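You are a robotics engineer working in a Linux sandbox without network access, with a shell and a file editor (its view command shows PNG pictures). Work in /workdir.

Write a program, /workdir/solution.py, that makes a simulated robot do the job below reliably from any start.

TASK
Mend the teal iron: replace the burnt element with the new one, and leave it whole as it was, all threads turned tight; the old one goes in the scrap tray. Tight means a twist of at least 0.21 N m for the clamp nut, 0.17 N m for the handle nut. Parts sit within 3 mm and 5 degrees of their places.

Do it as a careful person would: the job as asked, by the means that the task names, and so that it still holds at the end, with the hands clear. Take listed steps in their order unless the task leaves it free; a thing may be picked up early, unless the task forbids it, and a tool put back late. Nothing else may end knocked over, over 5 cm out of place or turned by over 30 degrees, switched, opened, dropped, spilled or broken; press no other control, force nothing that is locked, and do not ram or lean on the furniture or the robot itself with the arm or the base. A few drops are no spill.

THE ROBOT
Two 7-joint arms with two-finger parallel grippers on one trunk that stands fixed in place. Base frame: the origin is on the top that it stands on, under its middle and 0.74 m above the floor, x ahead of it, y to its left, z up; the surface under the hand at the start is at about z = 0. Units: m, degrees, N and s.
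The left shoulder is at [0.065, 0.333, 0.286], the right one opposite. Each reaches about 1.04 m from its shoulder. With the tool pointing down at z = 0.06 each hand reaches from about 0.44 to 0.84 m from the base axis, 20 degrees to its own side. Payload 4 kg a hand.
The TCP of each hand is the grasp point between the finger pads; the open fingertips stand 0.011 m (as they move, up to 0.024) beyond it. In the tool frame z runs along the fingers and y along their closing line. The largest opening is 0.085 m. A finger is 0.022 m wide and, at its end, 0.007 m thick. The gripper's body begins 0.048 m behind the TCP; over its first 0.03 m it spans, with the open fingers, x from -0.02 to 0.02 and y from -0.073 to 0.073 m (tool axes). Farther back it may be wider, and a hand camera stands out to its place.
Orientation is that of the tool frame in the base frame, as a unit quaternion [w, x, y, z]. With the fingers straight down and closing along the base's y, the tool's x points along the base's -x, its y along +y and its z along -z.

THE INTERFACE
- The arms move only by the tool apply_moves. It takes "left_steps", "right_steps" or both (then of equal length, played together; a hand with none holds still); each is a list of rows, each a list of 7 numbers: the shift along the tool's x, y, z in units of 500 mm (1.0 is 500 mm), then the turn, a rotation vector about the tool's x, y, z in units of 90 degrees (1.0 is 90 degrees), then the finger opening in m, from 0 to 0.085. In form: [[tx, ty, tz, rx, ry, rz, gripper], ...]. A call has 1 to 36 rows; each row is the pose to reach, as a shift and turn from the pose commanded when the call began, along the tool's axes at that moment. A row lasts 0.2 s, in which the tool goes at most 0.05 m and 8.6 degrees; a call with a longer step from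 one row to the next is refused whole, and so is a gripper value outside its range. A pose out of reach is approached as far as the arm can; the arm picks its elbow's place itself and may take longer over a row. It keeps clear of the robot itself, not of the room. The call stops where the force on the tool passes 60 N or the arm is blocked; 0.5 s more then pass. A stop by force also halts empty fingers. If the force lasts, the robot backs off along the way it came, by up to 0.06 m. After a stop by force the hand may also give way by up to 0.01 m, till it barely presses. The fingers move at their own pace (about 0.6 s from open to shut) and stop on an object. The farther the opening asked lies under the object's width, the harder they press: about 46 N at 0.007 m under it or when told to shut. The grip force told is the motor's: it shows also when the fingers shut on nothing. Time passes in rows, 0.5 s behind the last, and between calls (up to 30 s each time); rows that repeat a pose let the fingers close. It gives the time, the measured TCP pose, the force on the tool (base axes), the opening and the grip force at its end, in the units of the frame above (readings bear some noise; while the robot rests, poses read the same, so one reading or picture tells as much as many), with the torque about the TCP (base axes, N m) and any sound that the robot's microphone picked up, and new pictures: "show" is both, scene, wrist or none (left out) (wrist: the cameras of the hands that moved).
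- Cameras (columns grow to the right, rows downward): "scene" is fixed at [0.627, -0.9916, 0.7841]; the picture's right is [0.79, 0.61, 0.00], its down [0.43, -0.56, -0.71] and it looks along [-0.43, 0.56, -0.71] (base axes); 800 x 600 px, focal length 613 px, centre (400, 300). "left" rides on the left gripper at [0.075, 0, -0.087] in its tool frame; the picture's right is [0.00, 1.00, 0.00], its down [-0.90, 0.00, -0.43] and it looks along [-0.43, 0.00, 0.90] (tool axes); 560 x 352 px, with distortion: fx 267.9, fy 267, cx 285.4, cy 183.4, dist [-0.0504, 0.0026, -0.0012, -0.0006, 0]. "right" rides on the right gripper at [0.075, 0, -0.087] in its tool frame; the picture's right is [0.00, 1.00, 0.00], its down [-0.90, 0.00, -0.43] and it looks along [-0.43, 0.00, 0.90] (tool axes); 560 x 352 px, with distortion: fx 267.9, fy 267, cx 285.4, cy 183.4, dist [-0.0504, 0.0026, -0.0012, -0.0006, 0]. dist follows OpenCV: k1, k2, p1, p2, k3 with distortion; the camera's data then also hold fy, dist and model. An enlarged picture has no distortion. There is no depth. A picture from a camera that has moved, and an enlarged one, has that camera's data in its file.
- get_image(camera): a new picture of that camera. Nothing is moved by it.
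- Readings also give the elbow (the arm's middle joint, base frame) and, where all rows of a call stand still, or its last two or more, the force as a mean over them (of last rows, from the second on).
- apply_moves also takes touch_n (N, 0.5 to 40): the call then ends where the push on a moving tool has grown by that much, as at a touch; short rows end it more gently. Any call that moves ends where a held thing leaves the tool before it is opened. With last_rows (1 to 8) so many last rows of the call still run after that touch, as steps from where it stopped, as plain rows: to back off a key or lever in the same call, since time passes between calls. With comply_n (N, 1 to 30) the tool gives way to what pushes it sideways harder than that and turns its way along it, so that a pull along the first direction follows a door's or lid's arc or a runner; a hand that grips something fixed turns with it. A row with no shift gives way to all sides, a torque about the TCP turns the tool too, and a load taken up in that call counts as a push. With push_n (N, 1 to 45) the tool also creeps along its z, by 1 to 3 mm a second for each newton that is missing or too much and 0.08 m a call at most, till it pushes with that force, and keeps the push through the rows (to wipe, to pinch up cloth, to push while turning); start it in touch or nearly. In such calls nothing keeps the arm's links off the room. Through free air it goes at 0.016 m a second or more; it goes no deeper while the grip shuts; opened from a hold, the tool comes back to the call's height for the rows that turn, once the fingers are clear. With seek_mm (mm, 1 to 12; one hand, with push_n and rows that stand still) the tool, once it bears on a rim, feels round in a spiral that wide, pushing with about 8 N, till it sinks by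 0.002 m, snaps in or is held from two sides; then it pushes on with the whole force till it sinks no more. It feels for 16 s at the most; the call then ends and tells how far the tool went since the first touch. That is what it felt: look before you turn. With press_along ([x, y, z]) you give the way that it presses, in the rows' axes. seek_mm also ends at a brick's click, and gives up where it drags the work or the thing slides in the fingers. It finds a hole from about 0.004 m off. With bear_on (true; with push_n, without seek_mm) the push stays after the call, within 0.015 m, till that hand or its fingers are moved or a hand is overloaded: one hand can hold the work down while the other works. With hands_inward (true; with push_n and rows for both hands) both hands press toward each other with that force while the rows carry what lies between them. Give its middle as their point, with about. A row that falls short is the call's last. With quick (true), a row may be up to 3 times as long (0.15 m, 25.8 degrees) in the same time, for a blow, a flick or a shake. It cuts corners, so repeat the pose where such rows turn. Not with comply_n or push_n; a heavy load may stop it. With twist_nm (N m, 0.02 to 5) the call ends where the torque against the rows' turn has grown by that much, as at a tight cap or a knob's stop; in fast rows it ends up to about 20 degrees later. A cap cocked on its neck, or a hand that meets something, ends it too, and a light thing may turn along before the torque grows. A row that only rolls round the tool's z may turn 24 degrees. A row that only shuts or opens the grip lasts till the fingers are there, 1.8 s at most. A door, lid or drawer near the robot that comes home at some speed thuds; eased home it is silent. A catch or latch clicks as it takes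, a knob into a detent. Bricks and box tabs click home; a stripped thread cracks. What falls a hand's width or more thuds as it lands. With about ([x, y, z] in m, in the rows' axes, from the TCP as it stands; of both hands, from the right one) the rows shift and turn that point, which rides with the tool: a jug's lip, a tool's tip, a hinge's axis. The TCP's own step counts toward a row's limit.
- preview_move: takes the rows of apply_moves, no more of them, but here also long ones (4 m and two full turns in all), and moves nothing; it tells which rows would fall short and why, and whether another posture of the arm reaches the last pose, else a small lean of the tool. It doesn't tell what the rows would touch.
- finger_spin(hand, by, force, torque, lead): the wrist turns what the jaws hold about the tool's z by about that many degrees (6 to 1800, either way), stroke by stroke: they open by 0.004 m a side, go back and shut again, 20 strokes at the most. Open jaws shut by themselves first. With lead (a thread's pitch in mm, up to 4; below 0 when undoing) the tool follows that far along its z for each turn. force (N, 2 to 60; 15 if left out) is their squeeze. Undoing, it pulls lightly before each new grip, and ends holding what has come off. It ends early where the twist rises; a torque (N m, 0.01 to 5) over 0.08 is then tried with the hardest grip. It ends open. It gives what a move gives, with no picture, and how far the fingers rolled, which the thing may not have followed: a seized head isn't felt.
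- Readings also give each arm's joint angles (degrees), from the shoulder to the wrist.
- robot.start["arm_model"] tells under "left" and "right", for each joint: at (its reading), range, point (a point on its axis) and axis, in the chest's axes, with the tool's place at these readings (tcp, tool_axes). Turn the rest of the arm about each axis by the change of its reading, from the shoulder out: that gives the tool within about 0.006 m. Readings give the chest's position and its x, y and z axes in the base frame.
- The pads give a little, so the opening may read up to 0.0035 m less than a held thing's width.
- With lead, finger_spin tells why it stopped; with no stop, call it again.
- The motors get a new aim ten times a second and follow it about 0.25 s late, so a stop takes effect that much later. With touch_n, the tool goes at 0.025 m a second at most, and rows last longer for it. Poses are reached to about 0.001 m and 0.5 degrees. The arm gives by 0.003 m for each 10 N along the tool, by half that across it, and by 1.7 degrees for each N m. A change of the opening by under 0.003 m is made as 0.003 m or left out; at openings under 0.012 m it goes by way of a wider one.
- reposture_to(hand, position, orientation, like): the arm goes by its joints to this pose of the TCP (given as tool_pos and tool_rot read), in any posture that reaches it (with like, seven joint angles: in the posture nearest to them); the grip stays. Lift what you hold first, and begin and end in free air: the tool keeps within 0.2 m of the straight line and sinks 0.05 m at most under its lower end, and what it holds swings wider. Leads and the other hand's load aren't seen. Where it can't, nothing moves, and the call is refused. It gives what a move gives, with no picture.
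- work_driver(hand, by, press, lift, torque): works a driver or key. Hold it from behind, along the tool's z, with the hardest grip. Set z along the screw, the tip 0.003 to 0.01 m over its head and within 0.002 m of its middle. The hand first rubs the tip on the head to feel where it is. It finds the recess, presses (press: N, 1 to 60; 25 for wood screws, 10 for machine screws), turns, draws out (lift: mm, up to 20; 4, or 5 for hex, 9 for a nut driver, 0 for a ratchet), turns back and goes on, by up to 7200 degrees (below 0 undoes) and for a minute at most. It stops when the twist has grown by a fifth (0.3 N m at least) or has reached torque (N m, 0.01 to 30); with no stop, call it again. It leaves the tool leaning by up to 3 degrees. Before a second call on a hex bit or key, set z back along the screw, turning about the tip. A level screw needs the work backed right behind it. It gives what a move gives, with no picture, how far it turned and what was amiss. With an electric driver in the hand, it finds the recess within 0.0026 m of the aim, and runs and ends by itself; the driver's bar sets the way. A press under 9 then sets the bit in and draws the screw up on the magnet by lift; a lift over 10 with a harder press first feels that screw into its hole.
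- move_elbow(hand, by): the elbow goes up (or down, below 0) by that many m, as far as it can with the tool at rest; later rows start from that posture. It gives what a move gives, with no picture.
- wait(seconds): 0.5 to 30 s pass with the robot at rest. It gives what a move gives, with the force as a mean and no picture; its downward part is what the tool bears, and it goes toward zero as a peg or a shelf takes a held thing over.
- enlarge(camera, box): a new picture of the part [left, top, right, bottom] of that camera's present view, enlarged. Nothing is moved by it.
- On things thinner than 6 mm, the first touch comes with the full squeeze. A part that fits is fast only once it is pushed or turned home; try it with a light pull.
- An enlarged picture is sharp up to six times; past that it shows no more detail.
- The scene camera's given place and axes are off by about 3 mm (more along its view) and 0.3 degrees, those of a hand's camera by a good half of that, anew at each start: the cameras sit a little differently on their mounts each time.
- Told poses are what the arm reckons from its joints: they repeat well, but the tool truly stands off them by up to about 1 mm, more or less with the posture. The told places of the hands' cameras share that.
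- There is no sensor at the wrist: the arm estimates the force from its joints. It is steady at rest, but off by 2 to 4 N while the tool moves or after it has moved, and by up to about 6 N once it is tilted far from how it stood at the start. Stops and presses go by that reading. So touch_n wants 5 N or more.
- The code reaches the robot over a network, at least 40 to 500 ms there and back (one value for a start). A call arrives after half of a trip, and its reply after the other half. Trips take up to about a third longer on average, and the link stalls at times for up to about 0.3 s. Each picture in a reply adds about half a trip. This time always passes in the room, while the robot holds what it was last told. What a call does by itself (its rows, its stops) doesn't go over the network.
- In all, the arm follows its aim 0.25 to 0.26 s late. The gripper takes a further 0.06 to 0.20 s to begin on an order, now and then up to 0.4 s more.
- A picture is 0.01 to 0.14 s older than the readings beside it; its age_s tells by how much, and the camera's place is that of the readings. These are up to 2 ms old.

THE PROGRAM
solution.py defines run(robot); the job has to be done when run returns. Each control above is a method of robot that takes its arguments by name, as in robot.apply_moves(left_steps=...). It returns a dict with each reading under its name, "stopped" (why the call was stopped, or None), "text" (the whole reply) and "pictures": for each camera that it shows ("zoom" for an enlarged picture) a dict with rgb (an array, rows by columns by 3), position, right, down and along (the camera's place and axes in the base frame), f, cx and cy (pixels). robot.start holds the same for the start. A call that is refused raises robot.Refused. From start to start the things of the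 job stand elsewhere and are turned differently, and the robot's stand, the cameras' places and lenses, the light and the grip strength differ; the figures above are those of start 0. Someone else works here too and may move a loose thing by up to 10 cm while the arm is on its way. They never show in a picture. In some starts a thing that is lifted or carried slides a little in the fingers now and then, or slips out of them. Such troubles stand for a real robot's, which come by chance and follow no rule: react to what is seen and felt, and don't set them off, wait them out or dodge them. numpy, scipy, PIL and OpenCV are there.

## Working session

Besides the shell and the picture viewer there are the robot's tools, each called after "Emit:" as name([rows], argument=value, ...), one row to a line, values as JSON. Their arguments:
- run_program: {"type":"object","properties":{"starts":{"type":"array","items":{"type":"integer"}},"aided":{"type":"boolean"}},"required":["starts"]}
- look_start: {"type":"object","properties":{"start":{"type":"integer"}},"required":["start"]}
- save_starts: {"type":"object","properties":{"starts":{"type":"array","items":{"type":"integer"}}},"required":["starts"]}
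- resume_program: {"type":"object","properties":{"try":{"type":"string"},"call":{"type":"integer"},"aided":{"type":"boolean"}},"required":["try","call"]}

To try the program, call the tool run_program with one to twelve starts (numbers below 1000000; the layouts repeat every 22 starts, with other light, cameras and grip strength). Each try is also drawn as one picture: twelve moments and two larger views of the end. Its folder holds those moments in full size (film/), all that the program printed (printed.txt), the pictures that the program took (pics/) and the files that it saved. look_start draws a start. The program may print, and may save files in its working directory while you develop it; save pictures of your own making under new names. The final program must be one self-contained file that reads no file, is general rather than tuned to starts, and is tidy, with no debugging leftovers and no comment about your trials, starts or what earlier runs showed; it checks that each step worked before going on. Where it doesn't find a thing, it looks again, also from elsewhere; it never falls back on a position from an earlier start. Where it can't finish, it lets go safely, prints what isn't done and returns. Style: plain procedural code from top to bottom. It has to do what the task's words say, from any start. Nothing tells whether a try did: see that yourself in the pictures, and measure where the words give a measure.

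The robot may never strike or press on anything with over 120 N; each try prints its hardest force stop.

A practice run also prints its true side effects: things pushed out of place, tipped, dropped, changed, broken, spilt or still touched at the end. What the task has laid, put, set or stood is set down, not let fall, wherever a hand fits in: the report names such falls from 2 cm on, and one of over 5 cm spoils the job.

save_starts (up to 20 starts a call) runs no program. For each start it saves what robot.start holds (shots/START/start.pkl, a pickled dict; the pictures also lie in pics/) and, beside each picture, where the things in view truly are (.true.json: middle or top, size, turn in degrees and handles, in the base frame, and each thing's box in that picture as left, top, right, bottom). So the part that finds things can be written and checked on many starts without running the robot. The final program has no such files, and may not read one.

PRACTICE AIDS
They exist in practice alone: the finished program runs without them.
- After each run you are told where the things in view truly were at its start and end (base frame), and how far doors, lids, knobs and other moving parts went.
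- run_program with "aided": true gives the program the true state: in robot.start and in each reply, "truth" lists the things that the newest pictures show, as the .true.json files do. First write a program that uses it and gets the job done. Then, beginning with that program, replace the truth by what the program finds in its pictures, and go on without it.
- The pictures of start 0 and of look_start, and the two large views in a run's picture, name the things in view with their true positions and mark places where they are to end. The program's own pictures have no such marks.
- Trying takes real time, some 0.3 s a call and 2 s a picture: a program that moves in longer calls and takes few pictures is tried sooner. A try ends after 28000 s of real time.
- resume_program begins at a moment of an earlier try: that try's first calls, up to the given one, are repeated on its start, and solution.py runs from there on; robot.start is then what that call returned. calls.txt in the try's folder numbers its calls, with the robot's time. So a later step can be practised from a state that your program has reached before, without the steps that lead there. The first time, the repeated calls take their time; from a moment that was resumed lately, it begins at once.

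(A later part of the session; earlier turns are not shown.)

```bash
cd /workdir; cat src/c_plan.py
```

```text
# ---------------------------------------------------------------- planning

def joints(hand):
    return np.radians(NOW[hand + '_joint angles'])


def arm_balls(hand, q):
    """The arm from the upper arm to the gripper as balls: their middles for many postures, and their radii."""
    T, points, _ = forward(hand, q)
    shoulder, elbow, wrist = points[:, 1], points[:, 3], points[:, 5]
    middles = np.r_[np.linspace(shoulder, elbow, 9)[3:], np.linspace(elbow, wrist, 8)[1:],
                    np.linspace(wrist, T[:, :3, 3] - 0.135 * T[:, :3, 2], 6)[1:]]
    return middles.transpose(1, 0, 2), np.r_[[0.049] * 5, 0.068, [0.043] * 6, 0.056, [0.04] * 5]


def column(hand):
    return np.linspace(ARM[hand]['points'][0, :3] * [1, 1, 0], ARM[hand]['shoulder'], 15)


def obstacles(hand, but=(), other=None):
    """What a hand has to keep off, as points with a radius each; other: the other arm's posture and opening."""
    far = OTHER[hand]
    q, opening = other or (ARM[far]['rest'], WIDE)
    middles, radii = arm_balls(far, q[None])
    boxes = hand_boxes(opening)
    gripper = np.r_[corners(boxes).reshape(-1, 3), boxes.mean(1)]
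    groups = [(middles[0], radii + np.r_[[0.02] * 15, 0.017, 0.012, 0.006]), (moved(forward(far, q[None])[0][0], gripper), 0.01),
              (column(far), 0.064), (column(hand), 0.064), (TRUNK, 0.015)]
    for name, T in PLACE.items():
        if name not in but:
            groups.append((moved(T, SKIN[name]), MARGIN.get(name, 0.001 if name in FITTED else 0.006)))
    return (np.concatenate([points for points, _ in groups]).astype(np.float32),
            np.concatenate([np.broadcast_to(radius, len(points)) for points, radius in groups]).astype(np.float32))


def boxes_clear(T, boxes, cloud):
    """For each pose T, whether the boxes that ride on it keep off the bench top and the obstacles."""
    low, high = boxes[:, 0], boxes[:, 1]
    middle, half = (low.min(0) + high.max(0)) / 2, (high.max(0) - low.min(0)) / 2
    points, radii = cloud
    clear = T[:, 2, 3] + np.minimum(T[:, None, 2, :3] * low, T[:, None, 2, :3] * high).sum(2).min(1) > 0.001
    centres = moved(T, middle[None])[:, 0].astype(np.float32)
    reach = np.linalg.norm(half) + radii
    near = (points ** 2).sum(1) - 2 * centres @ points.T + (centres ** 2).sum(1)[:, None] < reach ** 2
    for k in np.flatnonzero(clear):
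        local, radius = (points[near[k]] - T[k, :3, 3]) @ T[k, :3, :3], radii[near[k]]
        close = (np.abs(local - middle) < half + radius[:, None]).all(1)
        outside = np.maximum(np.maximum(low - local[close, None], local[close, None] - high), 0)
        clear[k] = ((outside ** 2).sum(2).min(1) > radius[close] ** 2).all()
    return clear


def arm_clear(hand, q, cloud, spare=0.):
    middles, sizes = arm_balls(hand, q)
    sizes = sizes + spare * (np.arange(len(sizes)) < 14)
    points, radii = cloud
    high = points[:, 2] + radii > (middles[..., 2] - sizes).min()
    gaps = np.linalg.norm(middles[:, :, None].astype(np.float32) - points[high], axis=-1) - radii[high]
    return (gaps > sizes[:, None]).all() and (middles[..., 2] > sizes).all()


def divided(paths, step=0.02, turn=12):
    """Paths of key poses, all cut into the same short steps."""
    pieces = [paths[:, :1]]
    for a, b in zip(paths.transpose(1, 0, 2), paths.transpose(1, 0, 2)[1:]):
        count = max(np.linalg.norm((b - a)[:, :3], axis=1).max() / step, np.abs(b - a)[:, 3:].max() / turn)
        pieces.append(np.linspace(a, b, int(count) + 2, axis=1)[:, 1:])
    return np.concatenate(pieces, 1)


def first_clear(hand, paths, opening, cloud, start=None, also=None):
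    """The number of the first path that the arm can follow without touching, and the posture to begin it in."""
    paths = np.asarray(paths, float)
    if not len(paths):
        return None
    boxes, backward = hand_boxes(opening), NOW['backward'] and start is None
    swings = np.array([0, -25, 25, -50, 50]) + 25 * NOW['jitter'] if start is None else [0]
    hopeful = np.flatnonzero(within_reach(hand, matrices(paths)).all(1))[:600]
    for batch in np.array_split(hopeful, [8, 40, 120, 240, 360, 480]):
        if not len(batch):
            break
        T = matrices(divided(paths[batch])[:, ::-1 if backward else 1])
        q = postures(hand, T[:, 0], swings) if start is None else np.tile(start, (len(T), 1))
        sound, track = np.ones(len(q), bool), []
        for goals in np.repeat(T, len(swings), axis=0).transpose(1, 0, 2, 3):
            q, miss = inverse(hand, goals, q, 2)
            sound &= (miss < 0.004) & within_limits(hand, q)
            track.append(q)
        tracks = np.stack(track, 1).reshape(len(T), len(swings), -1, 7)
        for number, poses, ways, fine in zip(batch, T, tracks, sound.reshape(len(T), -1)):
            if fine.any() and (also is None or also(number)) and boxes_clear(poses, boxes, cloud).all():
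                for way in sorted(ways[fine], key=lambda way: np.abs(way[:, 2]).max()):
                    if arm_clear(hand, way[::2], cloud) and (start is not None or arm_clear(hand, way[[0, -1]], cloud, 0.012)):
                        return number, way[-1 if backward else 0]
    return None


def joint_line_clear(hand, a, b, cloud):
    """Whether the arm can go straight in its joints from a to b."""
    q = np.linspace(a, b, int(np.abs(b - a).max() / 0.06) + 4)[1:-1]
    T, points, _ = forward(hand, q)
    upper_arm = np.linspace(points[:, 1], points[:, 3], 6, axis=1)
    T[:, 2, 3] -= 0.015 * np.sin(np.linspace(0, np.pi, len(T))) ** 2
    return (arm_clear(hand, q[::2], cloud) and np.linalg.norm(upper_arm - moved(T, np.array([[0, 0, -0.05]])), axis=2).min() > 0.13
            and boxes_clear(T, hand_boxes(ARM[hand]['opening']), cloud).all())


def plan_travel(hand, goal, cloud):
    """Postures that lead through free air to the goal: two trees of them are grown till they meet."""
    start = joints(hand)
    if joint_line_clear(hand, start, goal, cloud):
        return [goal]
    trees = [[[start]], [[goal]]]
    for count in range(1500):
        mine, theirs = trees[count % 2], trees[1 - count % 2]
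        branch = mine[RANDOM.integers(len(mine))]
        q = branch[-1] + RANDOM.uniform(0.1, 0.5) * RANDOM.normal([0, -0.5, 0, -0.2, 0, 0, 0], [0.6, 0.3, 0.6, 0.4, 0.7, 0.5, 0.9])
        if within_limits(hand, q) and joint_line_clear(hand, branch[-1], q, cloud):
            mine.append(branch + [q])
            nearest = min(theirs, key=lambda way: np.abs(way[-1] - q).sum())
            if joint_line_clear(hand, q, nearest[-1], cloud):
                way = (mine[-1] + nearest[::-1])[::1 if count % 2 == 0 else -1]
                for k in range(len(way) - 2, 0, -1):
                    if joint_line_clear(hand, way[k - 1], way[k + 1], cloud):
                        del way[k]
                return way[1:]
    raise Trouble('no free way for the %s arm' % hand)


def rest_posture(hand):
    """A posture with the hand high up, away from the iron, the wall and the other arm's way to the iron."""
    bearings = np.radians(np.arange(-80, 50, 10))
    q = np.zeros((len(bearings), 7)) + np.radians([0, 0, 0, 55, 0, 100, 0])
    q[:, 0] = ARM[hand]['side'] * bearings
    tools = forward(hand, q)[0][:, :3, 3]
    local = moved(np.linalg.inv(PLACE['jig']), tools)
    way = np.linspace(ARM[OTHER[hand]]['shoulder'], PLACE['jig'][:3, 3] + [0.15, 0, 0], 20)
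    room = np.minimum(np.hypot(0.8 * local[:, 0], local[:, 1]), 1.6 * cKDTree(way[:, :2]).query(tools[:, :2])[0])
    return q[np.argmax(np.minimum(room, 0.6) - 5 * np.maximum(local[:, 1] - 0.22, 0))]


def by_reach(point):
    """The hands, with the one first that reaches a point best."""
    return sorted(HANDS, key=lambda hand: abs(np.linalg.norm((point - ARM[hand]['shoulder'])[:2]) - 0.47))


def grips(name):
    """The ways to grip a part, and what each costs."""
    if name in ROUND:
        ways = itertools.product(np.arange(0, 360, 30) + 30 * NOW['jitter'], (0, 6, -6, 14, -14, 24, -24), [0])
    elif 'element' in name:
        leans = np.array([12, 18, 24, 30, 37, 44, 52, 0, -13, -26]) + 6 * NOW['jitter']
        ways = [(spin, way * lean, 0) for spin, way in ((0, 1), (180, -1)) for lean in leans]
        ways += itertools.product((90, 270), (0, 14, -14, 28, -28, 42), [0])
    else:
        tilt = 1.5 if name == 'handle' else 3
        ways = itertools.product((0, 180), np.array([0, 5, -5, 12, -12, 20, -20, 30, -30]) + 6 * NOW['jitter'], (0, tilt, -tilt))
    ways = list(ways)
    return (np.array([gripping(name, *way) for way in ways]),
            np.array([abs(lean) / 8 + 0.3 * (lean < 0) + 2.5 * (tilt != 0) for _, lean, tilt in ways]))


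def persistently(plan, *args):
    """What a planner gives; where it finds nothing, it tries the grips and postures that lie in between."""
    for NOW['jitter'], NOW['backward'] in ((0, False), (0, True), (0.5, False), (-0.25, True), (0.25, False)):
        route = plan(*args)
        if route:
            break
    NOW['jitter'], NOW['backward'] = 0, False
    return route


def over_iron(name, T):
    return np.linalg.norm((T - PLACE['sole'] @ SEAT[name])[:2, 3]) < 0.008 and T[2, 3] > 0.01


def can_grip(hand, name, T, cloud):
    """Whether the hand can come down to each of the poses T, with its fingers open for that part."""
    fine = within_reach(hand, T) & within_reach(hand, matrices(hovering(numbers(T))))
    for height in (0, 0.03, 0.06):
        fine[fine] = boxes_clear(pose(z=height) @ T[fine], hand_boxes(GRIP[name][3]), cloud)
    return fine


def plan_carry(hand, name, goals, helper=None, hold=None):
    """A clear route that takes a part up, across and down to one of the goals; given a hold, from where it is held.

    The route's key poses are: above the part, at it, lifted, half way, over the goal, at it, and above it."""
    cloud, told = obstacles(hand, [name]), ARM[hand]['told']
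    if hold is None:
        start = PLACE[name]
        holds, costs = grips(name)
        fine = can_grip(hand, name, start @ holds, obstacles(hand, [name], helper))
        holds, costs = holds[fine], costs[fine] + np.abs(wrapped(numbers(start @ holds[fine])[:, 3] - told[3])) / 150
    else:
        start, holds, costs = matrices(told) @ np.linalg.inv(hold), hold[None], np.zeros(1)
    if name in PITCH or name == 'knob' and not over_iron(name, goals[0]):
        goals = [pose(*goal[:3, 3], numbers(start)[3] + spin) for goal in goals for spin in (0, 45, -45, 90, -90, 150, -150)]
    goals = np.array(goals)
    grip_of, goal_of = np.nonzero(can_grip(hand, name, (goals @ holds[:, None]).reshape(-1, 4, 4), cloud).reshape(-1, len(goals)))
    if not len(grip_of):
        return None
    top = SPINDLE_TOP if name in ('knob', 'clamp nut') else STUD_TOP
    lowest = np.array([max(top + 0.014 if over_iron(name, T) else T[2, 3] + 0.035 for T in (start, goal)) for goal in goals])
    pair, long_way, extra, bulge = np.array(list(itertools.product(
        range(len(grip_of)), (0, 1), (0, 0.06, 0.12), (0, 0.04, -0.04, 0.1, -0.1)))).T
    grip_of, goal_of = grip_of[pair.astype(int)], goal_of[pair.astype(int)]
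    a = numbers(start @ holds[grip_of], told)
    b = numbers(goals[goal_of] @ holds[grip_of], a)
    b[:, 3] -= long_way * np.copysign(360, b[:, 3] - a[:, 3])
    lifted = raised(a, lowest[goal_of] + extra - start[2, 3])
    over = raised(b, lowest[goal_of] + extra - goals[goal_of, 2, 3])
    aside = (b - a)[:, [1, 0]] * [-1, 1]
    half_way = (lifted + over) / 2
    half_way[:, :2] += bulge[:, None] * aside / (np.linalg.norm(aside, axis=1)[:, None] + 1e-6)
    paths = np.stack([hovering(a), a, lifted, half_way, over, b, hovering(b)], 1)
    turn = np.abs(b[:, 3] - a[:, 3])
    costs = costs[grip_of] + turn / 70 + 30 * extra + 15 * np.abs(bulge)
    order = [k for k in np.argsort(costs) if turn[k] < 275]
    body = np.array([[[*outline.min(0), bottom], [*outline.max(0), top]] for outline, bottom, top in SOLIDS[name]])

    def part_clear(number):
        T = matrices(divided(paths[order[number], None, 2:5])[0]) @ np.linalg.inv(holds[grip_of[order[number]]])
        on_bench = moved(np.linalg.inv(PLACE['jig']), T[:, :3, 3])[:, 1].min() > BENCH_EDGE
        return on_bench and boxes_clear(T, body + [[-0.004], [0.004]], cloud).all()

    if hold is None:
        found = first_clear(hand, paths[order], GRIP[name][3], cloud, also=part_clear)
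    else:
        found = first_clear(hand, paths[order, 1:], GRIP[name][3], cloud, joints(hand), part_clear)
    if not found:
        return None
    k = order[found[0]]
    return dict(hand=hand, posture=found[1], keys=paths[k], hold=holds[grip_of[k]], goal=goals[goal_of[k]], cost=costs[k])


def plan_move(name, goals):
    """The better hand's route that brings a part to one of the goals."""
    routes = []
    for handicap, hand in enumerate(by_reach(PLACE['sole'][:3, 3])):
        if not routes or routes[0]['cost'] > 2:
            route = plan_carry(hand, name, goals)
            if route:
                routes.append(dict(route, cost=route['cost'] + handicap))
    return min(routes, key=lambda route: route['cost'], default=None)


def free_spots(name, yaws):
    """Free places on the bench for a part, and what each costs."""
    taken = [moved(T, SKIN[other]) for other, T in [*PLACE.items(), *SPOT.items()] if other != name and T[2, 3] < 0.04]
    taken += [moved(PLACE['tray'], at_height(filling(SOLIDS['tray'][0][0], 0.015), 0)), TRUNK]
    taken += [at_height(filling(disc(0.056, *column(hand)[0, :2]), 0.015), 0) for hand in HANDS]
    taken.append(moved(PLACE['leaflet'], at_height(filling(slab(-0.21, 0.21, 0.2, v=0.11), 0.02), 0)))
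    tree = cKDTree(np.concatenate(taken)[:, :2])
    along, _, _, opening = GRIP[name]
    fingers = disc(opening / 2 + 0.004)[::4] if name in ROUND else slab(along - 0.011, along + 0.011, opening / 2)[::10]
    room = at_height(np.concatenate([spaced(outline, 0.015)[0] for outline, _, _ in SOLIDS[name]] + [fingers]), 0)
    grid = np.array([(u, v, 0, yaw, 0, 0) for u in np.arange(-0.34, 0.34, 0.01)
                     for v in np.arange(BENCH_EDGE + 0.03, 0.36, 0.01) for yaw in yaws])
    grid = grid[tree.query((PLACE['jig'] @ matrices(grid))[:, :2, 3])[0] > 0.02]
    spots = PLACE['jig'] @ matrices(grid)
    gap = tree.query(moved(spots, room)[..., :2], distance_upper_bound=0.04)[0].min(1)
    edge = moved(matrices(grid), room)[..., 1].min(1) - BENCH_EDGE
    posts = cKDTree([[0, 0]] + [column(hand)[0, :2] for hand in HANDS]).query(spots[:, :2, 3])[0]
    in_line = np.abs(grid[:, 1]) < 0.06
    cost = (np.hypot(grid[:, 0], grid[:, 1]) - 4 * np.minimum(gap, 0.03) - 2 * np.minimum(edge, 0.06)
            - 3 * np.minimum(posts, 0.13) + 0.06 * in_line + np.abs(wrapped(grid[:, 3])) / 1500)
    if WANTED and 'element' not in name:
        cost += 0.3 * (cKDTree(WANTED).query(moved(spots, room)[..., :2], distance_upper_bound=0.02)[0].min(1) < 0.015)
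    kept = np.zeros(len(spots), bool)
    if name in SPOT:
        kept = (np.abs(spots - SPOT[name]) * [0.05 * (name not in ROUND), 0, 0, 1]).max((1, 2)) < 0.005
    free = (gap > np.where(kept, 0.004, 0.009)) & (edge > -0.022)
    spots, cost = spots[free], (cost - kept)[free]
    if name == 'plate':
        on_hood = (SPOT if 'hood' in FITTED else PLACE)['hood'] @ pose(-0.008, z=SOLIDS['hood'][1][2])
        spots, cost = np.r_[spots, [on_hood]], np.r_[cost, -0.2]
    return spots, cost


def plan_parking(name, hands=None, helper=None):
    """A route to a free spot for a part: to the one kept for it, if that is still free."""
    spots, cost = free_spots(name, (0,) if name in ROUND else range(0, 360, 30))
    for hand in hands or by_reach(PLACE[name][:3, 3]):
        holds, costs = grips(name)
        fine = can_grip(hand, name, PLACE[name] @ holds, obstacles(hand, [name], helper))
        T = spots[:, None] @ holds[fine]
        reached = within_reach(hand, T, 0.004) & within_reach(hand, pose(z=0.14) @ T, 0.004)
        total = cost + np.where(reached, costs[fine] / 10, np.inf).min(1, initial=np.inf)
        left, routes = [k for k in np.argsort(total) if total[k] < np.inf], []
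        for _ in range(15):
            if left and all(total[left[0]] + 0.1 < route['cost'] for route in routes):
                route = plan_carry(hand, name, [spots[left[0]]], helper)
                if route:
                    routes.append(dict(route, cost=cost[left[0]] + route['cost'] / 10))
                left = [k for k in left if np.abs((spots[k] - spots[left[0]]) * [0.04, 0.04, 0, 1]).max() > 0.025]
        if routes:
            return min(routes, key=lambda route: route['cost'])
    return None


def without(names, plan, *args):
    """What a planner gives once those parts are off the iron."""
    away = {name: PLACE.pop(name) for name in names if name in FITTED}
    route = plan(*args)
    PLACE.update(away)
    return route


def plan_staging(name, goals):
    """A route to a spot from which a hand can bring a part to one of the goals, once the iron is open for it."""
    spots, cost = free_spots(name, (0,) if name in ROUND else range(0, 360, 20))
    holds, now, above = grips(name)[0], PLACE[name], list(SEAT)[:list(SEAT).index(name)]
    clouds = {hand: obstacles(hand, [name]) for hand in HANDS}
    legs = [{hand: holds[can_grip(hand, name, now @ holds, clouds[hand])] for hand in HANDS},
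            {hand: holds[np.any([can_grip(hand, name, goal @ holds, without(above, obstacles, hand, [name]))
                                 for goal in goals], 0)] for hand in HANDS}]
    for leg in legs:
        cost[~np.any([within_reach(hand, spots[:, None] @ leg[hand], 0.005).any(1) for hand in HANDS], 0)] = np.inf
    left, tries = [k for k in np.argsort(cost) if cost[k] < np.inf], 0
    while left and tries < 30:
        spot = spots[left[0]]
        left = [k for k in left if np.abs(spots[k] - spot).max() > 0.015]
        if all(any(can_grip(hand, name, spot @ leg[hand], clouds[hand]).any() for hand in HANDS) for leg in legs):
            tries += 1
            PLACE[name] = spot
            onward = without(above, plan_move, name, goals)
            PLACE[name] = now
            route = onward and plan_move(name, [spot])
            if route:
                return route
    return None


def tray_goals():
    return [PLACE['tray'] @ pose(z=TRAY_FLOOR, yaw=yaw) @ pose(-0.002) for yaw in (0, 180)]


def keep_spots():
    """Share out the bench before anything is laid on it: room for the elements' ways, then the largest part first."""
    order = list(SEAT)
    for name, goals in (('burnt element', tray_goals()), ('new element', [PLACE['sole'] @ SEAT['new element']])):
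        route = without(order[:order.index(name)], plan_move, name, goals)
        if route:
            boxes = hand_boxes(GRIP[name][3])
            hand = moved(matrices(route['keys'][[1, 5]]), np.r_[corners(boxes).reshape(-1, 3), boxes.mean(1)]).reshape(-1, 3)
            WANTED.extend(hand[hand[:, 2] < 0.07, :2])
    for name in ('hood', 'plate', 'handle', 'knob', 'clamp nut', 'front nut', 'rear nut'):
        route = without(order[:order.index(name)], persistently, plan_parking, name)
        if not route:
            raise Trouble('no spot to lay the %s' % name)
        SPOT[name] = route['goal']


def round_nut(name, spins, lean):
    """The tool's poses as it grips a nut from those sides."""
    turns = np.outer(spins, [0, 0, 0, 1, 0, 0])
    return numbers(pose(*PLACE[name][:3, 3]) @ matrices(turns) @ gripping(name, 0, lean), turns + [0, 0, 0, 0, 0, 180])


def plan_strokes(name, way):
    """The longest clear stroke for turning a nut that way (1 undoes)."""
    opening, best = GRIP[name][3], None
    for handicap, hand in enumerate(by_reach(PLACE[name][:3, 3])):
        cloud, options = obstacles(hand, [name]), []
        for lean in (0, 4, -4, 9, -9, 15, -15, 24, -24):
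            spins = numbers(PLACE['sole'])[3] + way * np.arange(0, 360, 10) + 10 * NOW['jitter']
            T = matrices(round_nut(name, spins, lean))
            free = within_reach(hand, T) & boxes_clear(T, hand_boxes(opening), cloud)
            for first, count in itertools.product(range(36), (24, 18, 12, 10, 8, 6, 4)):
                cost = 0.3 * handicap + 10 / count + abs(lean) / 30 + 0.2 * (lean != 0)
                if free[(first + np.arange(count + 1)) % 36].all() and (not best or cost < best['cost']):
                    options.append(dict(hand=hand, cost=cost, lean=lean, spins=spins[first] + way * np.linspace(0, 10 * count, 13)))
        options.sort(key=lambda option: option['cost'])
        paths = [round_nut(name, option['spins'], option['lean']) for option in options]
        found = first_clear(hand, [[hovering(path[0]), *path] for path in paths], opening, cloud)
        if found:
            best = dict(options[found[0]], posture=found[1], keys=[hovering(paths[found[0]][0])])
    return best


def plan_knob():
    """A way for one hand to press on the hood, and a route for the other to take the knob meanwhile."""
    deck, plinth = SOLIDS['hood'][0][2], SOLIDS['hood'][1][2]
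    for hand in by_reach(PLACE['knob'][:3, 3]):
        helper, alone = OTHER[hand], plan_parking('knob', [hand])
        if not alone:
            continue
        points, radii = obstacles(helper)
        pulling = inverse(hand, matrices([alone['keys'][1]]), alone['posture'][None], 10)[0]
        middles, sizes = arm_balls(hand, np.r_[[alone['posture']], pulling])
        cloud = np.r_[points, middles[0], middles[1]].astype(np.float32), np.r_[radii, sizes, sizes]
        for spots, opening in (([(0.038, 0, plinth), (-0.038, 0, plinth)], 0.024),
                               ([(u, v, plinth) for u in (0.034, -0.034) for v in (0.013, -0.013)], 0),
                               ([(u, v, deck) for u in (0.022, -0.022) for v in (0.034, -0.034)], 0)):
            options = []
            for lean, (u, v, z), yaw in itertools.product((-45, 55, 45, 62, -36), spots, range(0, 360, 10)):
                if opening == 0 or yaw % 180 == 0:
                    tip = PLACE['hood'] @ pose(u, v, z + 0.004, yaw, -lean, 180)
                    touch = tip @ pose(0.011 * np.sign(lean), 0, -finger_end(opening))
                    options.append([numbers(touch @ pose(z=-0.09)), numbers(touch)])
            for _ in range(4):
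                found = first_clear(helper, options, opening, cloud)
                if not found:
                    break
                keys, options = options[found[0]], options[found[0] + 1:]
                pressing = inverse(helper, matrices([keys[1]]), found[1][None], 10)[0][0]
                route = plan_parking('knob', [hand], (pressing, opening))
                if route and arm_clear(hand, route['posture'][None], obstacles(hand, other=(pressing, opening))):
                    return dict(route, helper=dict(hand=helper, keys=keys, opening=opening, posture=found[1]))
    return None


def plan_shear():
    """A way to set one finger beside the burnt element and the other, a little higher, beside the plate on it."""
    for hand in by_reach(PLACE['plate'][:3, 3]):
        paths = []
        for lean, spin, side, along in itertools.product((0, 5, -5, 12, -12), (180, 0), (-1, 1), (-0.016, -0.024, -0.006)):
            tips = pose(along, 0.005 * side, 0.007 + 0.011 * abs(np.sin(np.radians(lean))), spin)
            six = numbers(PLACE['burnt element'] @ tips @ pose(pitch=-lean, roll=180 + (4 if spin else -4) * side)
                          @ pose(z=-finger_end(SHEAR_OPENING)))
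            paths.append([hovering(six), six])
        found = first_clear(hand, paths, SHEAR_OPENING, obstacles(hand, ['plate', 'burnt element']))
        if found:
            return dict(hand=hand, keys=paths[found[0]], posture=found[1])
    return None


def plan_view(point, distance, hands=None):
    """A hand, a pose and a posture from which its camera looks down at a point."""
    for hand in hands or by_reach(point):
        options = []
        for yaw, slant in itertools.product(range(0, 360, 30), (15, 0, 30, 42)):
            camera = pose(*point, yaw, slant, 180) @ pose(z=-distance)
            six = numbers(camera @ pose(pitch=25.5) @ pose(-0.075, 0, 0.087))
            options.append((abs(slant - 12) / 20 + abs(wrapped(yaw - ARM[hand]['told'][3])) / 120, [six]))
        options = [keys for _, keys in sorted(options, key=lambda option: option[0])]
        points, radii = obstacles(hand)
        found = first_clear(hand, options, WIDE, (points, radii + 0.015))
        if found:
            return dict(hand=hand, keys=options[found[0]], posture=found[1])
    return None
```

```bash
cd /workdir; cat src/d_move.py src/e_see.py
```

```text
# ---------------------------------------------------------------- moving

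def command(control, **arguments):
    """Call one of the robot's controls and keep its readings."""
    reply = getattr(NOW['robot'], control)(**arguments)
    NOW.update(reply)
    return reply


def tool(hand):
    T = np.eye(4)
    T[:3, :3], T[:3, 3] = Rotation.from_quat(np.roll(NOW[hand + '_tool_rot'], -1)).as_matrix(), NOW[hand + '_tool_pos']
    return T


def take_reading(hand, near=None):
    """Reckon further rows from where the tool really is."""
    ARM[hand]['told'] = numbers(tool(hand), ARM[hand]['told'] if near is None else near)
    return ARM[hand]['told']


def play(hand, keys, opening=None, **options):
    """Send the poses as rows; tell whether the touch, twist or push that the options ask for ended them."""
    arm = ARM[hand]
    arm['opening'] = arm['opening'] if opening is None else opening
    for first in range(0, len(keys), 36):
        batch = np.array(keys[first:first + 36])
        T = np.linalg.inv(matrices(arm['told'])) @ matrices(batch)
        rows = np.c_[T[:, :3, 3] / 0.5, Rotation.from_matrix(T[:, :3, :3]).as_rotvec(degrees=True) / 90,
                     np.full(len(T), arm['opening'])]
        reply = command('apply_moves', **{hand + '_steps': rows.tolist()}, **options)
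        arm['told'] = batch[-1]
        short = 'out of reach' in reply['text']
        if reply['stopped'] or short or 'push_n' in options:
            take_reading(hand, batch[len(batch) // 2])
            if 'left the tool' in reply['text']:
                raise Dropped('the %s hand lost its hold' % hand)
            if short or not options:
                raise Trouble('the %s hand was stopped: %s' % (hand, reply['stopped'] or 'out of reach'))
            return True
    return False


def glide(hand, keys, step=0.025, turn=7, opening=None, **options):
    return play(hand, divided(np.array([[ARM[hand]['told'], *keys]]), step, turn)[0, 1:], opening, **options)


def set_fingers(hand, opening):
    play(hand, [ARM[hand]['told']], opening)


def feel(hand, goal, step=0.02, force=6, near=0.):
    """Go toward a pose till the hand meets something, and give the way that is left.

    Farther off than near, a touch counts only if it is felt twice at the same place."""
    left = np.inf
    while glide(hand, [goal], step, touch_n=force):
        before, left = left, np.linalg.norm((goal - ARM[hand]['told'])[:3])
        if left < near or before - left < 0.0015:
            return left
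    return 0.


def push(hand, force, **options):
    """Press straight down with that force."""
    down = matrices(ARM[hand]['told'])[2, :3] * -1
    play(hand, [ARM[hand]['told']] * 5, push_n=force, press_along=down.tolist(), **options)


def swing(hand, goal, halvings=2):
    """Go straight in the joints to a posture; a long way goes in halves."""
    start, T = joints(hand), forward(hand, goal[None])[0][0]
    try:
        reply = command('reposture_to', hand=hand, position=T[:3, 3].tolist(), like=np.degrees(goal).tolist(),
                        orientation=np.roll(Rotation.from_matrix(T[:3, :3]).as_quat(), 1).tolist())
    except NOW['robot'].Refused as refusal:
        if not halvings:
            raise Trouble('the %s arm finds no way: %s' % (hand, refusal))
        swing(hand, (start + goal) / 2, halvings - 1)
        return swing(hand, goal, halvings - 1)
    take_reading(hand, (0, 0, 0, 0, 0, 180))
    if reply['stopped']:
        raise Trouble('the %s arm was stopped: %s' % (hand, reply['stopped']))


def travel(hand, posture):
    far = OTHER[hand]
    if np.abs(joints(hand) - posture).max() > 0.03:
        for goal in plan_travel(hand, posture, obstacles(hand, other=(joints(far), ARM[far]['opening']))):
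            swing(hand, goal)


def rest(hand):
    if np.abs(joints(hand) - ARM[hand]['rest']).max() > 0.2:
        travel(hand, ARM[hand]['rest'])


def begin(route, opening, alone=True):
    """Bring a hand to the first pose of its route, with the other one out of the way."""
    hand = route['hand']
    if alone:
        rest(OTHER[hand])
    travel(hand, route['posture'])
    take_reading(hand, route['keys'][0])
    glide(hand, route['keys'][:1], opening=opening)

# ---------------------------------------------------------------- seeing

def camera_pose(picture):
    T = np.eye(4)
    T[:3] = np.array([picture[key] for key in ('right', 'down', 'along', 'position')]).T
    return T


def pixels(view, points):
    local = moved(np.linalg.inv(view['pose']), points)
    return local[..., :2] / np.maximum(local[..., 2:], 0.01) * view['f'] + view['centre']


def present_view(camera):
    """Where a camera is now, and its lens."""
    start = NOW['robot'].start
    picture = start['pictures'][camera]
    T = camera_pose(picture)
    if camera in HANDS:
        T = tool(camera) @ ARM[camera]['mount']
    return dict(pose=T, f=picture['f'], centre=np.array([picture['cx'], picture['cy']]), size=np.array(picture['rgb'].shape[1::-1]))


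def snapshot(camera, points=None, margin=0.02):
    """An enlarged, and so undistorted, picture of the points, or of all that the camera sees."""
    view = present_view(camera)
    size = view['size']
    low, high = np.zeros(2), size
    if points is not None:
        seen = pixels(view, (points[:, None] + margin * np.r_[np.eye(3), -np.eye(3)]).reshape(-1, 3))
        low, high = np.clip(seen.min(0), 0, size), np.clip(seen.max(0), 0, size)
    half = size / 2 * max(((high - low) / size).max(), 1 / 6)
    middle = np.clip((low + high) / 2, half, size - half)
    picture = command('enlarge', camera=camera, box=np.r_[middle - half, middle + half].round().astype(int).tolist())['pictures']['zoom']
    return dict(camera=camera, pose=camera_pose(picture), f=picture['f'], centre=np.array([picture['cx'], picture['cy']]),
                size=np.array(picture['rgb'].shape[1::-1]), rgb=picture['rgb'])
```

```bash
cd /workdir; cat src/f_job.py
```

```text
# ---------------------------------------------------------------- handling the parts

def seat(name):
    """Where a part comes to rest on the iron: a nut does so on top of its thread."""
    return PLACE['sole'] @ SEAT[name] @ pose(z=TURNS * PITCH.get(name, 0))


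def apart(A, B):
    """How far the ends of a part at A are from those of one at B."""
    ends = np.array([[0.06, 0, 0], [-0.06, 0, 0], [0, 0, 0.03]])
    return np.linalg.norm(moved(A, ends) - moved(B, ends), axis=1).max()


def follow_hand(name, hand):
    PLACE[name] = tool(hand) @ np.linalg.inv(ARM[hand]['hold'])


def come_clear(hand):
    """Take the empty hand straight up."""
    told = take_reading(hand)
    if told[2] < 0.17:
        glide(hand, [raised(told, 0.17 - told[2])], 0.02)


def come_down(hand, goal):
    take_reading(hand)
    glide(hand, [raised(goal, ARM[hand]['told'][2] - goal[2])])
    if feel(hand, goal) > 0.001:
        raise Trouble('the %s hand met something on its way down' % hand)


def grasp(name, hand):
    set_fingers(hand, 0)
    widths = (GRIP[name][2], 0.016) if 'element' in name else (GRIP[name][2],)
    if min(abs(NOW[hand + '_gripper_width'] - width) for width in widths) > 0.004:
        set_fingers(hand, GRIP[name][3])
        raise Trouble('the fingers did not close on the %s' % name)


def release(name, hand):
    follow_hand(name, hand)
    set_fingers(hand, GRIP[name][3])
    ARM[hand]['hold'] = None


def approach(name, route, alone=True):
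    """Look at a part from above and come down round it; tell whether it still lay where the route begins."""
    hand, keys, before = route['hand'], route['keys'], PLACE[name]
    begin(route, GRIP[name][3], alone)
    if not sighted(name, hand):
        locate(name)
    if apart(before, PLACE[name]) > 0.005:
        return False
    grip = numbers(PLACE[name] @ route['hold'], keys[1])
    keys[:3] += grip - keys[1]
    come_down(hand, grip)
    return True


def take(name, route):
    grasp(name, route['hand'])
    ARM[route['hand']].update(hold=route['hold'], part=name)


def lift(name, route):
    hand, keys = route['hand'], route['keys']
    if name == 'plate' and name in FITTED and 'burnt element' in FITTED:
        feel(hand, raised(keys[1], 0.022), force=10)
        follow_hand(name, hand)
        if element_sticks(hand):
            lay_down(name, hand, keys[1])
            come_clear(hand)
            shear()
            raise Trouble('the burnt element stuck to the plate')
    if feel(hand, keys[2], force=10) > 0.002:
        raise Stuck('the %s does not come up' % name)
    FITTED.discard(name)


def lay_down(name, hand, goal):
    """Lower a part till it touches, and let go of it there."""
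    left = feel(hand, raised(goal, 0.008)) or feel(hand, raised(goal, -0.008), 0.002, near=0.012)
    if not 0 < left < 0.014:
        raise Trouble('the %s found no rest where it should' % name)
    release(name, hand)


def slide_on(name, hand, goal):
    """Lower a part along the studs or the spindle till it is home, and let go of it there."""
    for force in (8, 8, 0):
        feel(hand, raised(goal, -0.005), 0.003, near=0.008)
        told = ARM[hand]['told']
        if name == 'knob' and told[2] - goal[2] < 0.013:
            push(hand, 45, seek_mm=2)
        if ARM[hand]['told'][2] - goal[2] < 0.003:
            release(name, hand)
            FITTED.add(name)
            return
        if force:
            push(hand, force, seek_mm=3)
            goal = np.r_[ARM[hand]['told'][:2], goal[2:]]
    raise Trouble('the %s does not go home' % name)


def deliver(name, route, target):
    """Carry a lifted part to the end of its route and leave it there."""
    hand, keys = route['hand'], route['keys']
    glide(hand, keys[3:5])
    ARM[hand]['hold'] = hold = held_as(name, hand)
    follow_hand(name, hand)
    fitting = over_iron(name, route['goal'])
    if fitting and apart(np.linalg.inv(hold), np.linalg.inv(route['hold'])) > 0.004:
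        raise Trouble('the %s has slid in the fingers' % name)
    if target == 'tray':
        before = PLACE['tray']
        if not sighted('tray', hand) or apart(before, PLACE['tray']) > 0.005:
            raise Trouble('the tray is not where it was')
    if fitting:
        home = seat(name)
        home[:3, :3] = route['goal'][:3, :3] if name in PITCH else home[:3, :3]
        goal = numbers(home @ hold, keys[5])
        take_reading(hand)
        glide(hand, [raised(goal, keys[4][2] - keys[5][2])] * 3)
        slide_on(name, hand, goal)
    else:
        lay_down(name, hand, keys[5])
    glide(hand, [raised(ARM[hand]['told'], keys[6][2] - ARM[hand]['told'][2])], 0.02)
    if not sighted(name, hand):
        locate(name)
    if fitting or over_iron(name, matrices(keys[1]) @ np.linalg.inv(hold)):
        sighted('sole', hand)


def free_hands():
    """After trouble: lay down what is still held, and take both hands up."""
    for hand in HANDS:
        hold, name = ARM[hand]['hold'], ARM[hand]['part']
        take_reading(hand)
        if hold is not None and NOW[hand + '_gripper_width'] > 0.008:
            follow_hand(name, hand)
            if name in FITTED:
                feel(hand, raised(ARM[hand]['told'], -0.14), 0.003)
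            else:
                spots, cost = free_spots(name, (0,) if name in ROUND else range(0, 360, 30))
                routes = (plan_carry(hand, name, [spots[k]], hold=hold) for k in np.argsort(cost)[:400:8])
                route = next(filter(None, routes), None)
                if route:
                    feel(hand, route['keys'][2], force=10)
                    glide(hand, route['keys'][3:5])
                feel(hand, raised(ARM[hand]['told'], -0.3), 0.004)
        if hold is not None:
            release(name, hand)
        elif ARM[hand]['opening'] == 0:
            set_fingers(hand, NOW[hand + '_gripper_width'] + 0.012)
        come_clear(hand)


def plan_route(name, target):
    if target == 'bench':
        return persistently(plan_knob) if name == 'knob' and name in FITTED else persistently(plan_parking, name)
    goals = tray_goals() if target == 'tray' else [seat(name)]
    return persistently(plan_move, name, goals) or plan_staging(name, goals)


def arrived(name, target):
    if target == 'tray':
        local = moved(np.linalg.inv(PLACE['tray']) @ PLACE[name], SKIN[name])
        return (np.abs(local).max(0) < [0.104, 0.054, 0.03]).all()
    return (name in FITTED) == (target == 'iron')


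def bring(name, target):
    """Bring a part to the bench, the tray or the iron, however many goes that takes."""
    for _ in range(12):
        if arrived(name, target):
            return
        route = plan_route(name, target)
        if not route:
            raise Trouble('no way to bring the %s to the %s' % (name, target))
        hand = route['hand']
        try:
            if target == 'iron' and NOW['sole seen by'] != hand:
                locate('sole', [hand])
            if target == 'tray':
                before = PLACE['tray']
                locate('tray')
                if apart(before, PLACE['tray']) > 0.004:
                    continue
            if 'helper' in route:
                pull_knob(route)
            elif approach(name, route):
                take(name, route)
                lift(name, route)
            else:
                continue
            deliver(name, route, target)
        except Trouble as trouble:
            print(trouble)
            free_hands()
            locate(name)
            if isinstance(trouble, Stuck) and name in PITCH:
                undo(name, 2)
    raise Trouble('the %s is not on the %s' % (name, target))


def pull_knob(route):
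    """Pull the knob off its spindle while the other hand holds the iron down by its hood."""
    hand, helper = route['hand'], route['helper']
    far = helper['hand']
    begin(helper, helper['opening'])
    glide(far, helper['keys'][1:], 0.015)
    try:
        if not feel(far, raised(helper['keys'][1], -0.012), 0.002, near=0.012):
            raise Trouble('the %s hand did not find the hood' % far)
        glide(far, [raised(ARM[far]['told'], -0.003)])
        if not approach('knob', route, alone=False):
            raise Trouble('the knob is not where it was')
        take('knob', route)
        for step in range(10):
            if step > 2:
                glide(far, [raised(ARM[far]['told'], -0.0012)])
            glide(hand, [raised(ARM[hand]['told'], 0.002)] * 2)
            if 'pop' in NOW['text']:
                break
        lift('knob', route)
    finally:
        glide(far, helper['keys'][::-1], 0.015)
    rest(far)


def shear():
    """Break the burnt element's bond with the plate, by squeezing the edge of one against the far edge of the other."""
    route = persistently(plan_shear)
    if not route:
        raise Trouble('no way to free the burnt element from the plate')
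    hand, keys = route['hand'], route['keys']
    begin(route, SHEAR_OPENING)
    come_down(hand, keys[1])
    feel(hand, raised(keys[1], -0.009), 0.002, 5, near=0.009)
    glide(hand, [raised(ARM[hand]['told'], 0.0015)])
    set_fingers(hand, 0)
    set_fingers(hand, SHEAR_OPENING)
    glide(hand, keys[::-1], 0.02)


# ---------------------------------------------------------------- threads

def come_to_nut(name, way):
    """Plan the strokes for a nut and come down round it, ready for the first."""
    strokes = persistently(plan_strokes, name, way)
    if not strokes:
        raise Trouble('no room to turn the %s' % name)
    hand = strokes['hand']
    begin(strokes, GRIP[name][3])
    if not sighted(name, hand):
        raise Trouble('the %s is not where it was' % name)
    come_down(hand, round_nut(name, strokes['spins'][:1], strokes['lean'])[0])
    return dict(strokes, posture=joints(hand))


def stroke(name, strokes, press=0., **options):
    """Grip the nut, turn it, following its thread, and go back; give the turns made and whether the twist ended them."""
    hand, lean, (first, last) = strokes['hand'], strokes['lean'], strokes['spins'][[0, -1]]
    count = int(abs(last - first) / (8 if lean else 15.5 if options else 23.5)) + 1
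    spins = np.linspace(first, last, count + 1)
    height = PLACE[name][2, 3] - SEAT[name][2, 3]
    rise = np.clip(height + PITCH[name] * (spins - first) / 360, 0, (TURNS + 0.3) * PITCH[name]) - height
    keys = round_nut(name, spins, lean) + np.outer(rise - press * (spins != first), [0, 0, 1, 0, 0, 0])
    grasp(name, hand)
    stopped = play(hand, keys[1:], **options)
    at = int(np.argmin(np.abs(keys[:, 3] - ARM[hand]['told'][3])))
    PLACE[name] = pose(z=rise[at]) @ PLACE[name]
    set_fingers(hand, GRIP[name][3])
    back = np.linspace(spins[at], first, int(abs(spins[at] - first) / (8 if lean else 23.5)) + 2)
    if stopped:
        glide(hand, round_nut(name, back[:1], lean), turn=8)
    play(hand, round_nut(name, back[1:], lean))
    return abs(spins[at] - first) / 360, stopped


def elbow_strayed(strokes):
    return np.abs(joints(strokes['hand']) - strokes['posture']).max() > 0.22


def undo(name, turns):
    while turns > 0:
        strokes = come_to_nut(name, 1)
        while turns > 0 and not elbow_strayed(strokes):
            turns -= stroke(name, strokes)[0]
        come_clear(strokes['hand'])


def twist_held(name, strokes):
    """Turn a seated nut on in small steps, and give the twist that it bears."""
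    hand, first = strokes['hand'], strokes['spins'][0]
    grasp(name, hand)
    held, free = [], []
    for key in round_nut(name, first - np.arange(3, 16, 3), strokes['lean']):
        play(hand, [key, key])
        held.append(NOW[hand + '_ft_torque'][2])
    for _ in range(3):
        set_fingers(hand, GRIP[name][3])
        free.append(NOW[hand + '_ft_torque'][2])
    glide(hand, round_nut(name, [first], strokes['lean']))
    return np.mean(held[2:]) - np.mean(free)


def tighten(name):
    turns = 0
    while turns < 2 * TURNS:
        strokes = come_to_nut(name, -1)
        while turns < 2 * TURNS and not elbow_strayed(strokes):
            made, stopped = stroke(name, strokes, 0.0008 * (turns < 1.2), twist_nm=0.3)
            turns += max(made, 0.1)
            if (stopped or turns > TURNS + 1.5) and twist_held(name, strokes) > 0.27:
                come_clear(strokes['hand'])
                if turns < TURNS - 1.5:
                    raise Trouble('the %s binds before it is seated' % name)
                PLACE[name] = pose(*PLACE[name][:2, 3], SEAT[name][2, 3])
                return
        come_clear(strokes['hand'])
    raise Trouble('the %s does not get tight' % name)


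# ---------------------------------------------------------------- the job

def make_room():
    """Lay the new element where a hand can take it to the iron, and keep a spot for each part."""
    goals = [PLACE['sole'] @ SEAT['new element']]
    if not without(SEAT, plan_move, 'new element', goals):
        route = plan_staging('new element', goals)
        if route and approach('new element', route):
            take('new element', route)
            lift('new element', route)
            deliver('new element', route, 'bench')
    keep_spots()


def run(robot):
    NOW.update(robot.start, robot=robot, jitter=0, backward=False)
    for hand in HANDS:
        ARM[hand] = dict(read_arm(robot.start, hand), told=numbers(tool(hand)), opening=WIDE, hold=None, part=None)
    parts = list(SEAT)[:7]
    left = ['take the %s off' % name for name in parts] + ['scrap the burnt element']
    left += ['fit the %s' % name for name in ['new element'] + parts[::-1]]
    try:
        survey()
        make_room()
        for name in parts:
            if name in PITCH:
                undo(name, TURNS + 1)
            bring(name, 'bench')
            left.pop(0)
        bring('burnt element', 'tray')
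        left.pop(0)
        for name in ['new element'] + parts[::-1]:
            bring(name, 'iron')
            if name in PITCH:
                tighten(name)
            left.pop(0)
        for hand in HANDS:
            rest(hand)
        print('The iron is mended.')
    except (Trouble, robot.Refused) as trouble:
        print('Stopped, as %s. Not done: %s.' % (trouble, '; '.join(left)))
        free_hands()
```

```bash
cd /workdir; cat dev/truth.py dev/log.py; ls runs
```

```text
# ---- truth in place of perception
TN = {'rear nut': ('handle nut', 0, .007), 'front nut': ('handle nut', 0, .007), 'handle': ('iron handle', 0, .029), 'knob': ('heat knob', 0, .007), 'hood': ('iron hood', .004, .023),
      'clamp nut': ('clamp nut', 0, .0065), 'plate': ('pressure plate', .01, .0055), 'burnt element': ('burnt element', .002, .0115), 'new element': ('new element', .002, .0115),
      'sole': ('soleplate', .011, .07), 'tray': ('scrap tray', 0, .004), 'leaflet': ('leaflet', 0, .133)}
def true_pose(name, near=None):
    n, du, dz = TN[name]
    c = [t for t in NOW.get('truth') or [] if t['name'] == n]
    if near is None and name in PLACE: near = PLACE[name][:3, 3]
    if n == 'handle nut':
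        o = PLACE['front nut' if name == 'rear nut' else 'rear nut'][:3, 3] + [0, 0, .007]
        c = [t for t in c if np.linalg.norm(t['centre'] - o) > 0.012]
    if not c: return None, None
    t = min(c, key=lambda t: np.linalg.norm(np.array(t.get('centre', t.get('top'))) - near) if near is not None else 0)
    T = pose(*t.get('centre', t.get('top')), t['yaw'] + 90 * (name == 'tray')) @ pose(-du, 0, -dz)
    if name in PITCH and name in PLACE: T[:3, :3] = pose(yaw=numbers(PLACE[name])[3])[:3, :3]
    if name == 'tray' and name in PLACE and T[:3, 0] @ PLACE[name][:3, 0] < 0: T = T @ pose(yaw=180)
    if name in ('sole', 'tray', 'leaflet') or T[2, 3] < 0.002: T[2, 3] = 0
    return T, t
def ask_truth(name, cams):
    T, t = true_pose(name)
    for c in cams:
        if T is None: command('get_image', camera=c); T, t = true_pose(name)
    return T, t
def accept(name, T, t):
    log('   truth', name, t.get('centre', t.get('top')), t['yaw'], t.get('tilt'), 'off', (T - PLACE[name])[:3, 3] * 1000 if name in PLACE else '')
    if t.get('tilt', 0) > 12: log('>> TUMBLED', name, t); raise SystemError('tumbled ' + name + str(t))
    PLACE[name] = T
    if name in SEAT: (FITTED.add if over_iron(name, T) else FITTED.discard)(name)
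def sighted(name, hand):
    view = snapshot(hand, moved(PLACE[name], SKIN[name])); record('sight', name, view)
    T, t = ask_truth(name, (hand, 'scene'))
    if name == 'sole': NOW['sole seen by'] = hand
    if T is None: log('   no truth for', name); return name in ('sole', 'tray')
    if apart(T, PLACE[name]) > 0.015: log('>> MOVED', name, numbers(T), numbers(PLACE[name])); return False
    accept(name, T, t); return True
def locate(name, hands=None):
    route = plan_view(PLACE[name][:3, 3] * [1, 1, 0] + [0, 0, 0.04], 0.33, hands)
    if not route: log('>> NO VIEW', name); hand = hands[0] if hands else 'right'
    else: begin(route, ARM[route['hand']]['opening']); hand = route['hand']
    view = snapshot(hand); record('wide', name, view)
    T, t = ask_truth(name, (hand, 'scene', OTHER[hand]))
    if T is None:
        if name in ('leaflet', 'sole'): return
        raise Trouble('the %s is lost' % name)
    accept(name, T, t)
    if name != 'leaflet': sighted(name, hand)
def held_as(name, hand):
    follow_hand(name, hand)
    view = snapshot(hand, moved(PLACE[name], SKIN[name]), 0.01); record('held', name, view)
    T, t = ask_truth(name, (hand, 'scene')); hold = ARM[hand]['hold']
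    if T is None: log('   no truth for held', name); return hold
    d = (np.linalg.inv(tool(hand))[:3, :3] @ (T - PLACE[name])[:3, 3])
    log('>> held', name, 'slide', (d * 1000).round(1), 'tilt', t['tilt'], 'yaw', round(wrapped(t['yaw'] - numbers(PLACE[name])[3])), 'w', NOW[hand + '_gripper_width'])
    return hold if np.linalg.norm(d) < 0.0015 else hold @ pose(*-d)
def element_sticks(hand):
    view = snapshot(hand, moved(PLACE['burnt element'], SKIN['burnt element'])); record('stick', 'burnt element', view)
    T, t = ask_truth('burnt element', (hand, 'scene')); log('>> stick', t); return T is not None and T[2, 3] > 0.024
def survey():
    start = NOW['robot'].start
    for h in HANDS: ARM[h]['mount'] = np.linalg.inv(tool(h)) @ camera_pose(start['pictures'][h])
    S = true_pose('sole')[0]
    if S is None: S = true_pose('hood')[0]; S[2, 3] = 0
    PLACE['sole'] = PLACE['jig'] = PLACE['kits'] = PLACE['backdrop'] = S
    for n in list(SEAT)[:8]: PLACE[n] = S @ SEAT[n]; FITTED.add(n)
    for n, d in (('tray', pose(-0.22, 0, 0, 90)), ('new element', pose(0.22)), ('leaflet', pose(-0.03, 0.33))):
        T = true_pose(n, (S @ d)[:3, 3])[0]; PLACE[n] = S @ d if T is None or np.linalg.norm((T - S @ d)[:3, 3]) > 0.25 else T
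    for h in HANDS: ARM[h]['rest'] = rest_posture(h)
    for h in HANDS:
        for g in (0.02, 0.06, WIDE): set_fingers(h, g); record('fingers', h, snapshot(h, moved(tool(h), np.array([[0, -g / 2, 0.02], [0, g / 2, 0.02]])), 0.015))
    for h in HANDS: rest(h)
    record('scene', 'all', snapshot('scene')); record('scene', 'iron', snapshot('scene', moved(S, SKIN['jig']), 0.1))
    for n in ('leaflet', 'tray', 'new element', 'sole'):
        keep = PLACE[n]; locate(n)
        if n == 'leaflet' and np.linalg.norm((PLACE[n] - keep)[:3, 3]) > 0.2: PLACE[n] = keep

# ---- development logging
import pickle, time, traceback, builtins
np.set_printoptions(precision=4, suppress=True, linewidth=220)
DEV = dict(n=0, pic=0, truth={})
def log(*a):
    with open('log.txt', 'a') as f: builtins.print(*a, file=f)
def print(*a):
    log('>> PRINT', *a)
    if DEV.get('loud', 0) < 6 or str(a[0]).startswith(('Stopped', 'The iron')): DEV['loud'] = DEV.get('loud', 0) + 1; builtins.print(*a)
_command = command
def command(control, **k):
    try: r = _command(control, **k)
    except NOW['robot'].Refused as e: log('REFUSED', control, e); raise
    DEV['n'] += 1
    if control not in ('enlarge', 'get_image'):
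        h = k.get('hand') or ('left' if 'left_steps' in k else 'right')
        ks = {a: (np.round(b).tolist() if a == 'like' else b) for a, b in k.items() if 'steps' not in a and a not in ('hand', 'position', 'orientation', 'press_along')}
        extra = [l for l in r['text'].split('\n') if not l.startswith(('left_', 'right_', 'time', 'chest', 'stop', 'truth'))]
        s = numbers(tool(h))
        log(f"{DEV['n']} [{NOW['time']:.0f}] {h[0]} {control[:5]}{len(k.get(h + '_steps', []))} {ks or ''} p{NOW[h + '_tool_pos']} a{s[3:].round().tolist()} F{NOW[h + '_wrist_force']} T{NOW[h + '_ft_torque'][2]} w{NOW[h + '_gripper_width']} q{[round(x) for x in NOW[h + '_joint angles']]} {(r['stopped'] or '')[:130]} {str(extra or '')[:300]}")
    return r
def record(kind, name, view, **more):
    DEV['pic'] += 1
    rec = dict(kind=kind, name=name, view={k: v for k, v in view.items() if k in ('camera', 'pose', 'f', 'centre', 'size')}, png=cv2.imencode('.png', view['rgb'][..., ::-1])[1].tobytes(), n=DEV['n'], time=NOW['time'],
               place=dict(PLACE), fitted=set(FITTED), truth=NOW.get('truth'), tools={h: tool(h) for h in HANDS}, widths={h: NOW[h + '_gripper_width'] for h in HANDS},
               joints={h: joints(h) for h in HANDS}, holds={h: (ARM[h]['part'], ARM[h]['hold']) for h in HANDS}, **more)
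    with open('records.pkl', 'ab') as f: pickle.dump(rec, f)
def traced(name):
    f = globals()[name]
    def g(*a, **k):
        t = time.process_time(); log(f"## [{NOW['time']:.0f}] {name}", *[x for x in a if isinstance(x, (str, int, float))])
        r = f(*a, **k)
        if name.startswith(('plan', 'twist', 'keep', 'element', 'persist')): log('   ->', f'{time.process_time() - t:.1f}s', {a: (np.round(b, 3).tolist() if a != 'keys' else np.round(np.array(b)[[1, 5] if len(b) > 6 else [0]], 3).tolist()) for a, b in r.items() if a in ('keys', 'lean', 'cost')} if isinstance(r, dict) else r)
        return r
    globals()[name] = g
for _n in ('bring', 'plan_route', 'undo', 'tighten', 'twist_held', 'come_to_nut', 'shear', 'pull_knob', 'slide_on', 'lay_down', 'free_hands', 'keep_spots', 'lift', 'approach'): traced(_n)
_run = run
def run(robot):
    pickle.dump(robot.start, open('start.pkl', 'wb'))
    try: _run(robot)
    except Exception: log(traceback.format_exc()); builtins.print(traceback.format_exc()[-600:])
003_start4
004_start3
005_start3
006_start3
007_start3
008_start3
009_start1
009_start18
009_start20
009_start4
009_start5
009_start7
010_start4
010_start5
010_start7
011_start4
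011_start5
011_start7
012_start4
013_start4
014_start4
015_start4
016_start4
017_start4
018_start4
019_start4
020_start4
021_start4
022_start4
023_start4
024_start4
025_start4
026_start2
027_start2
028_start0
028_start12
028_start4
```

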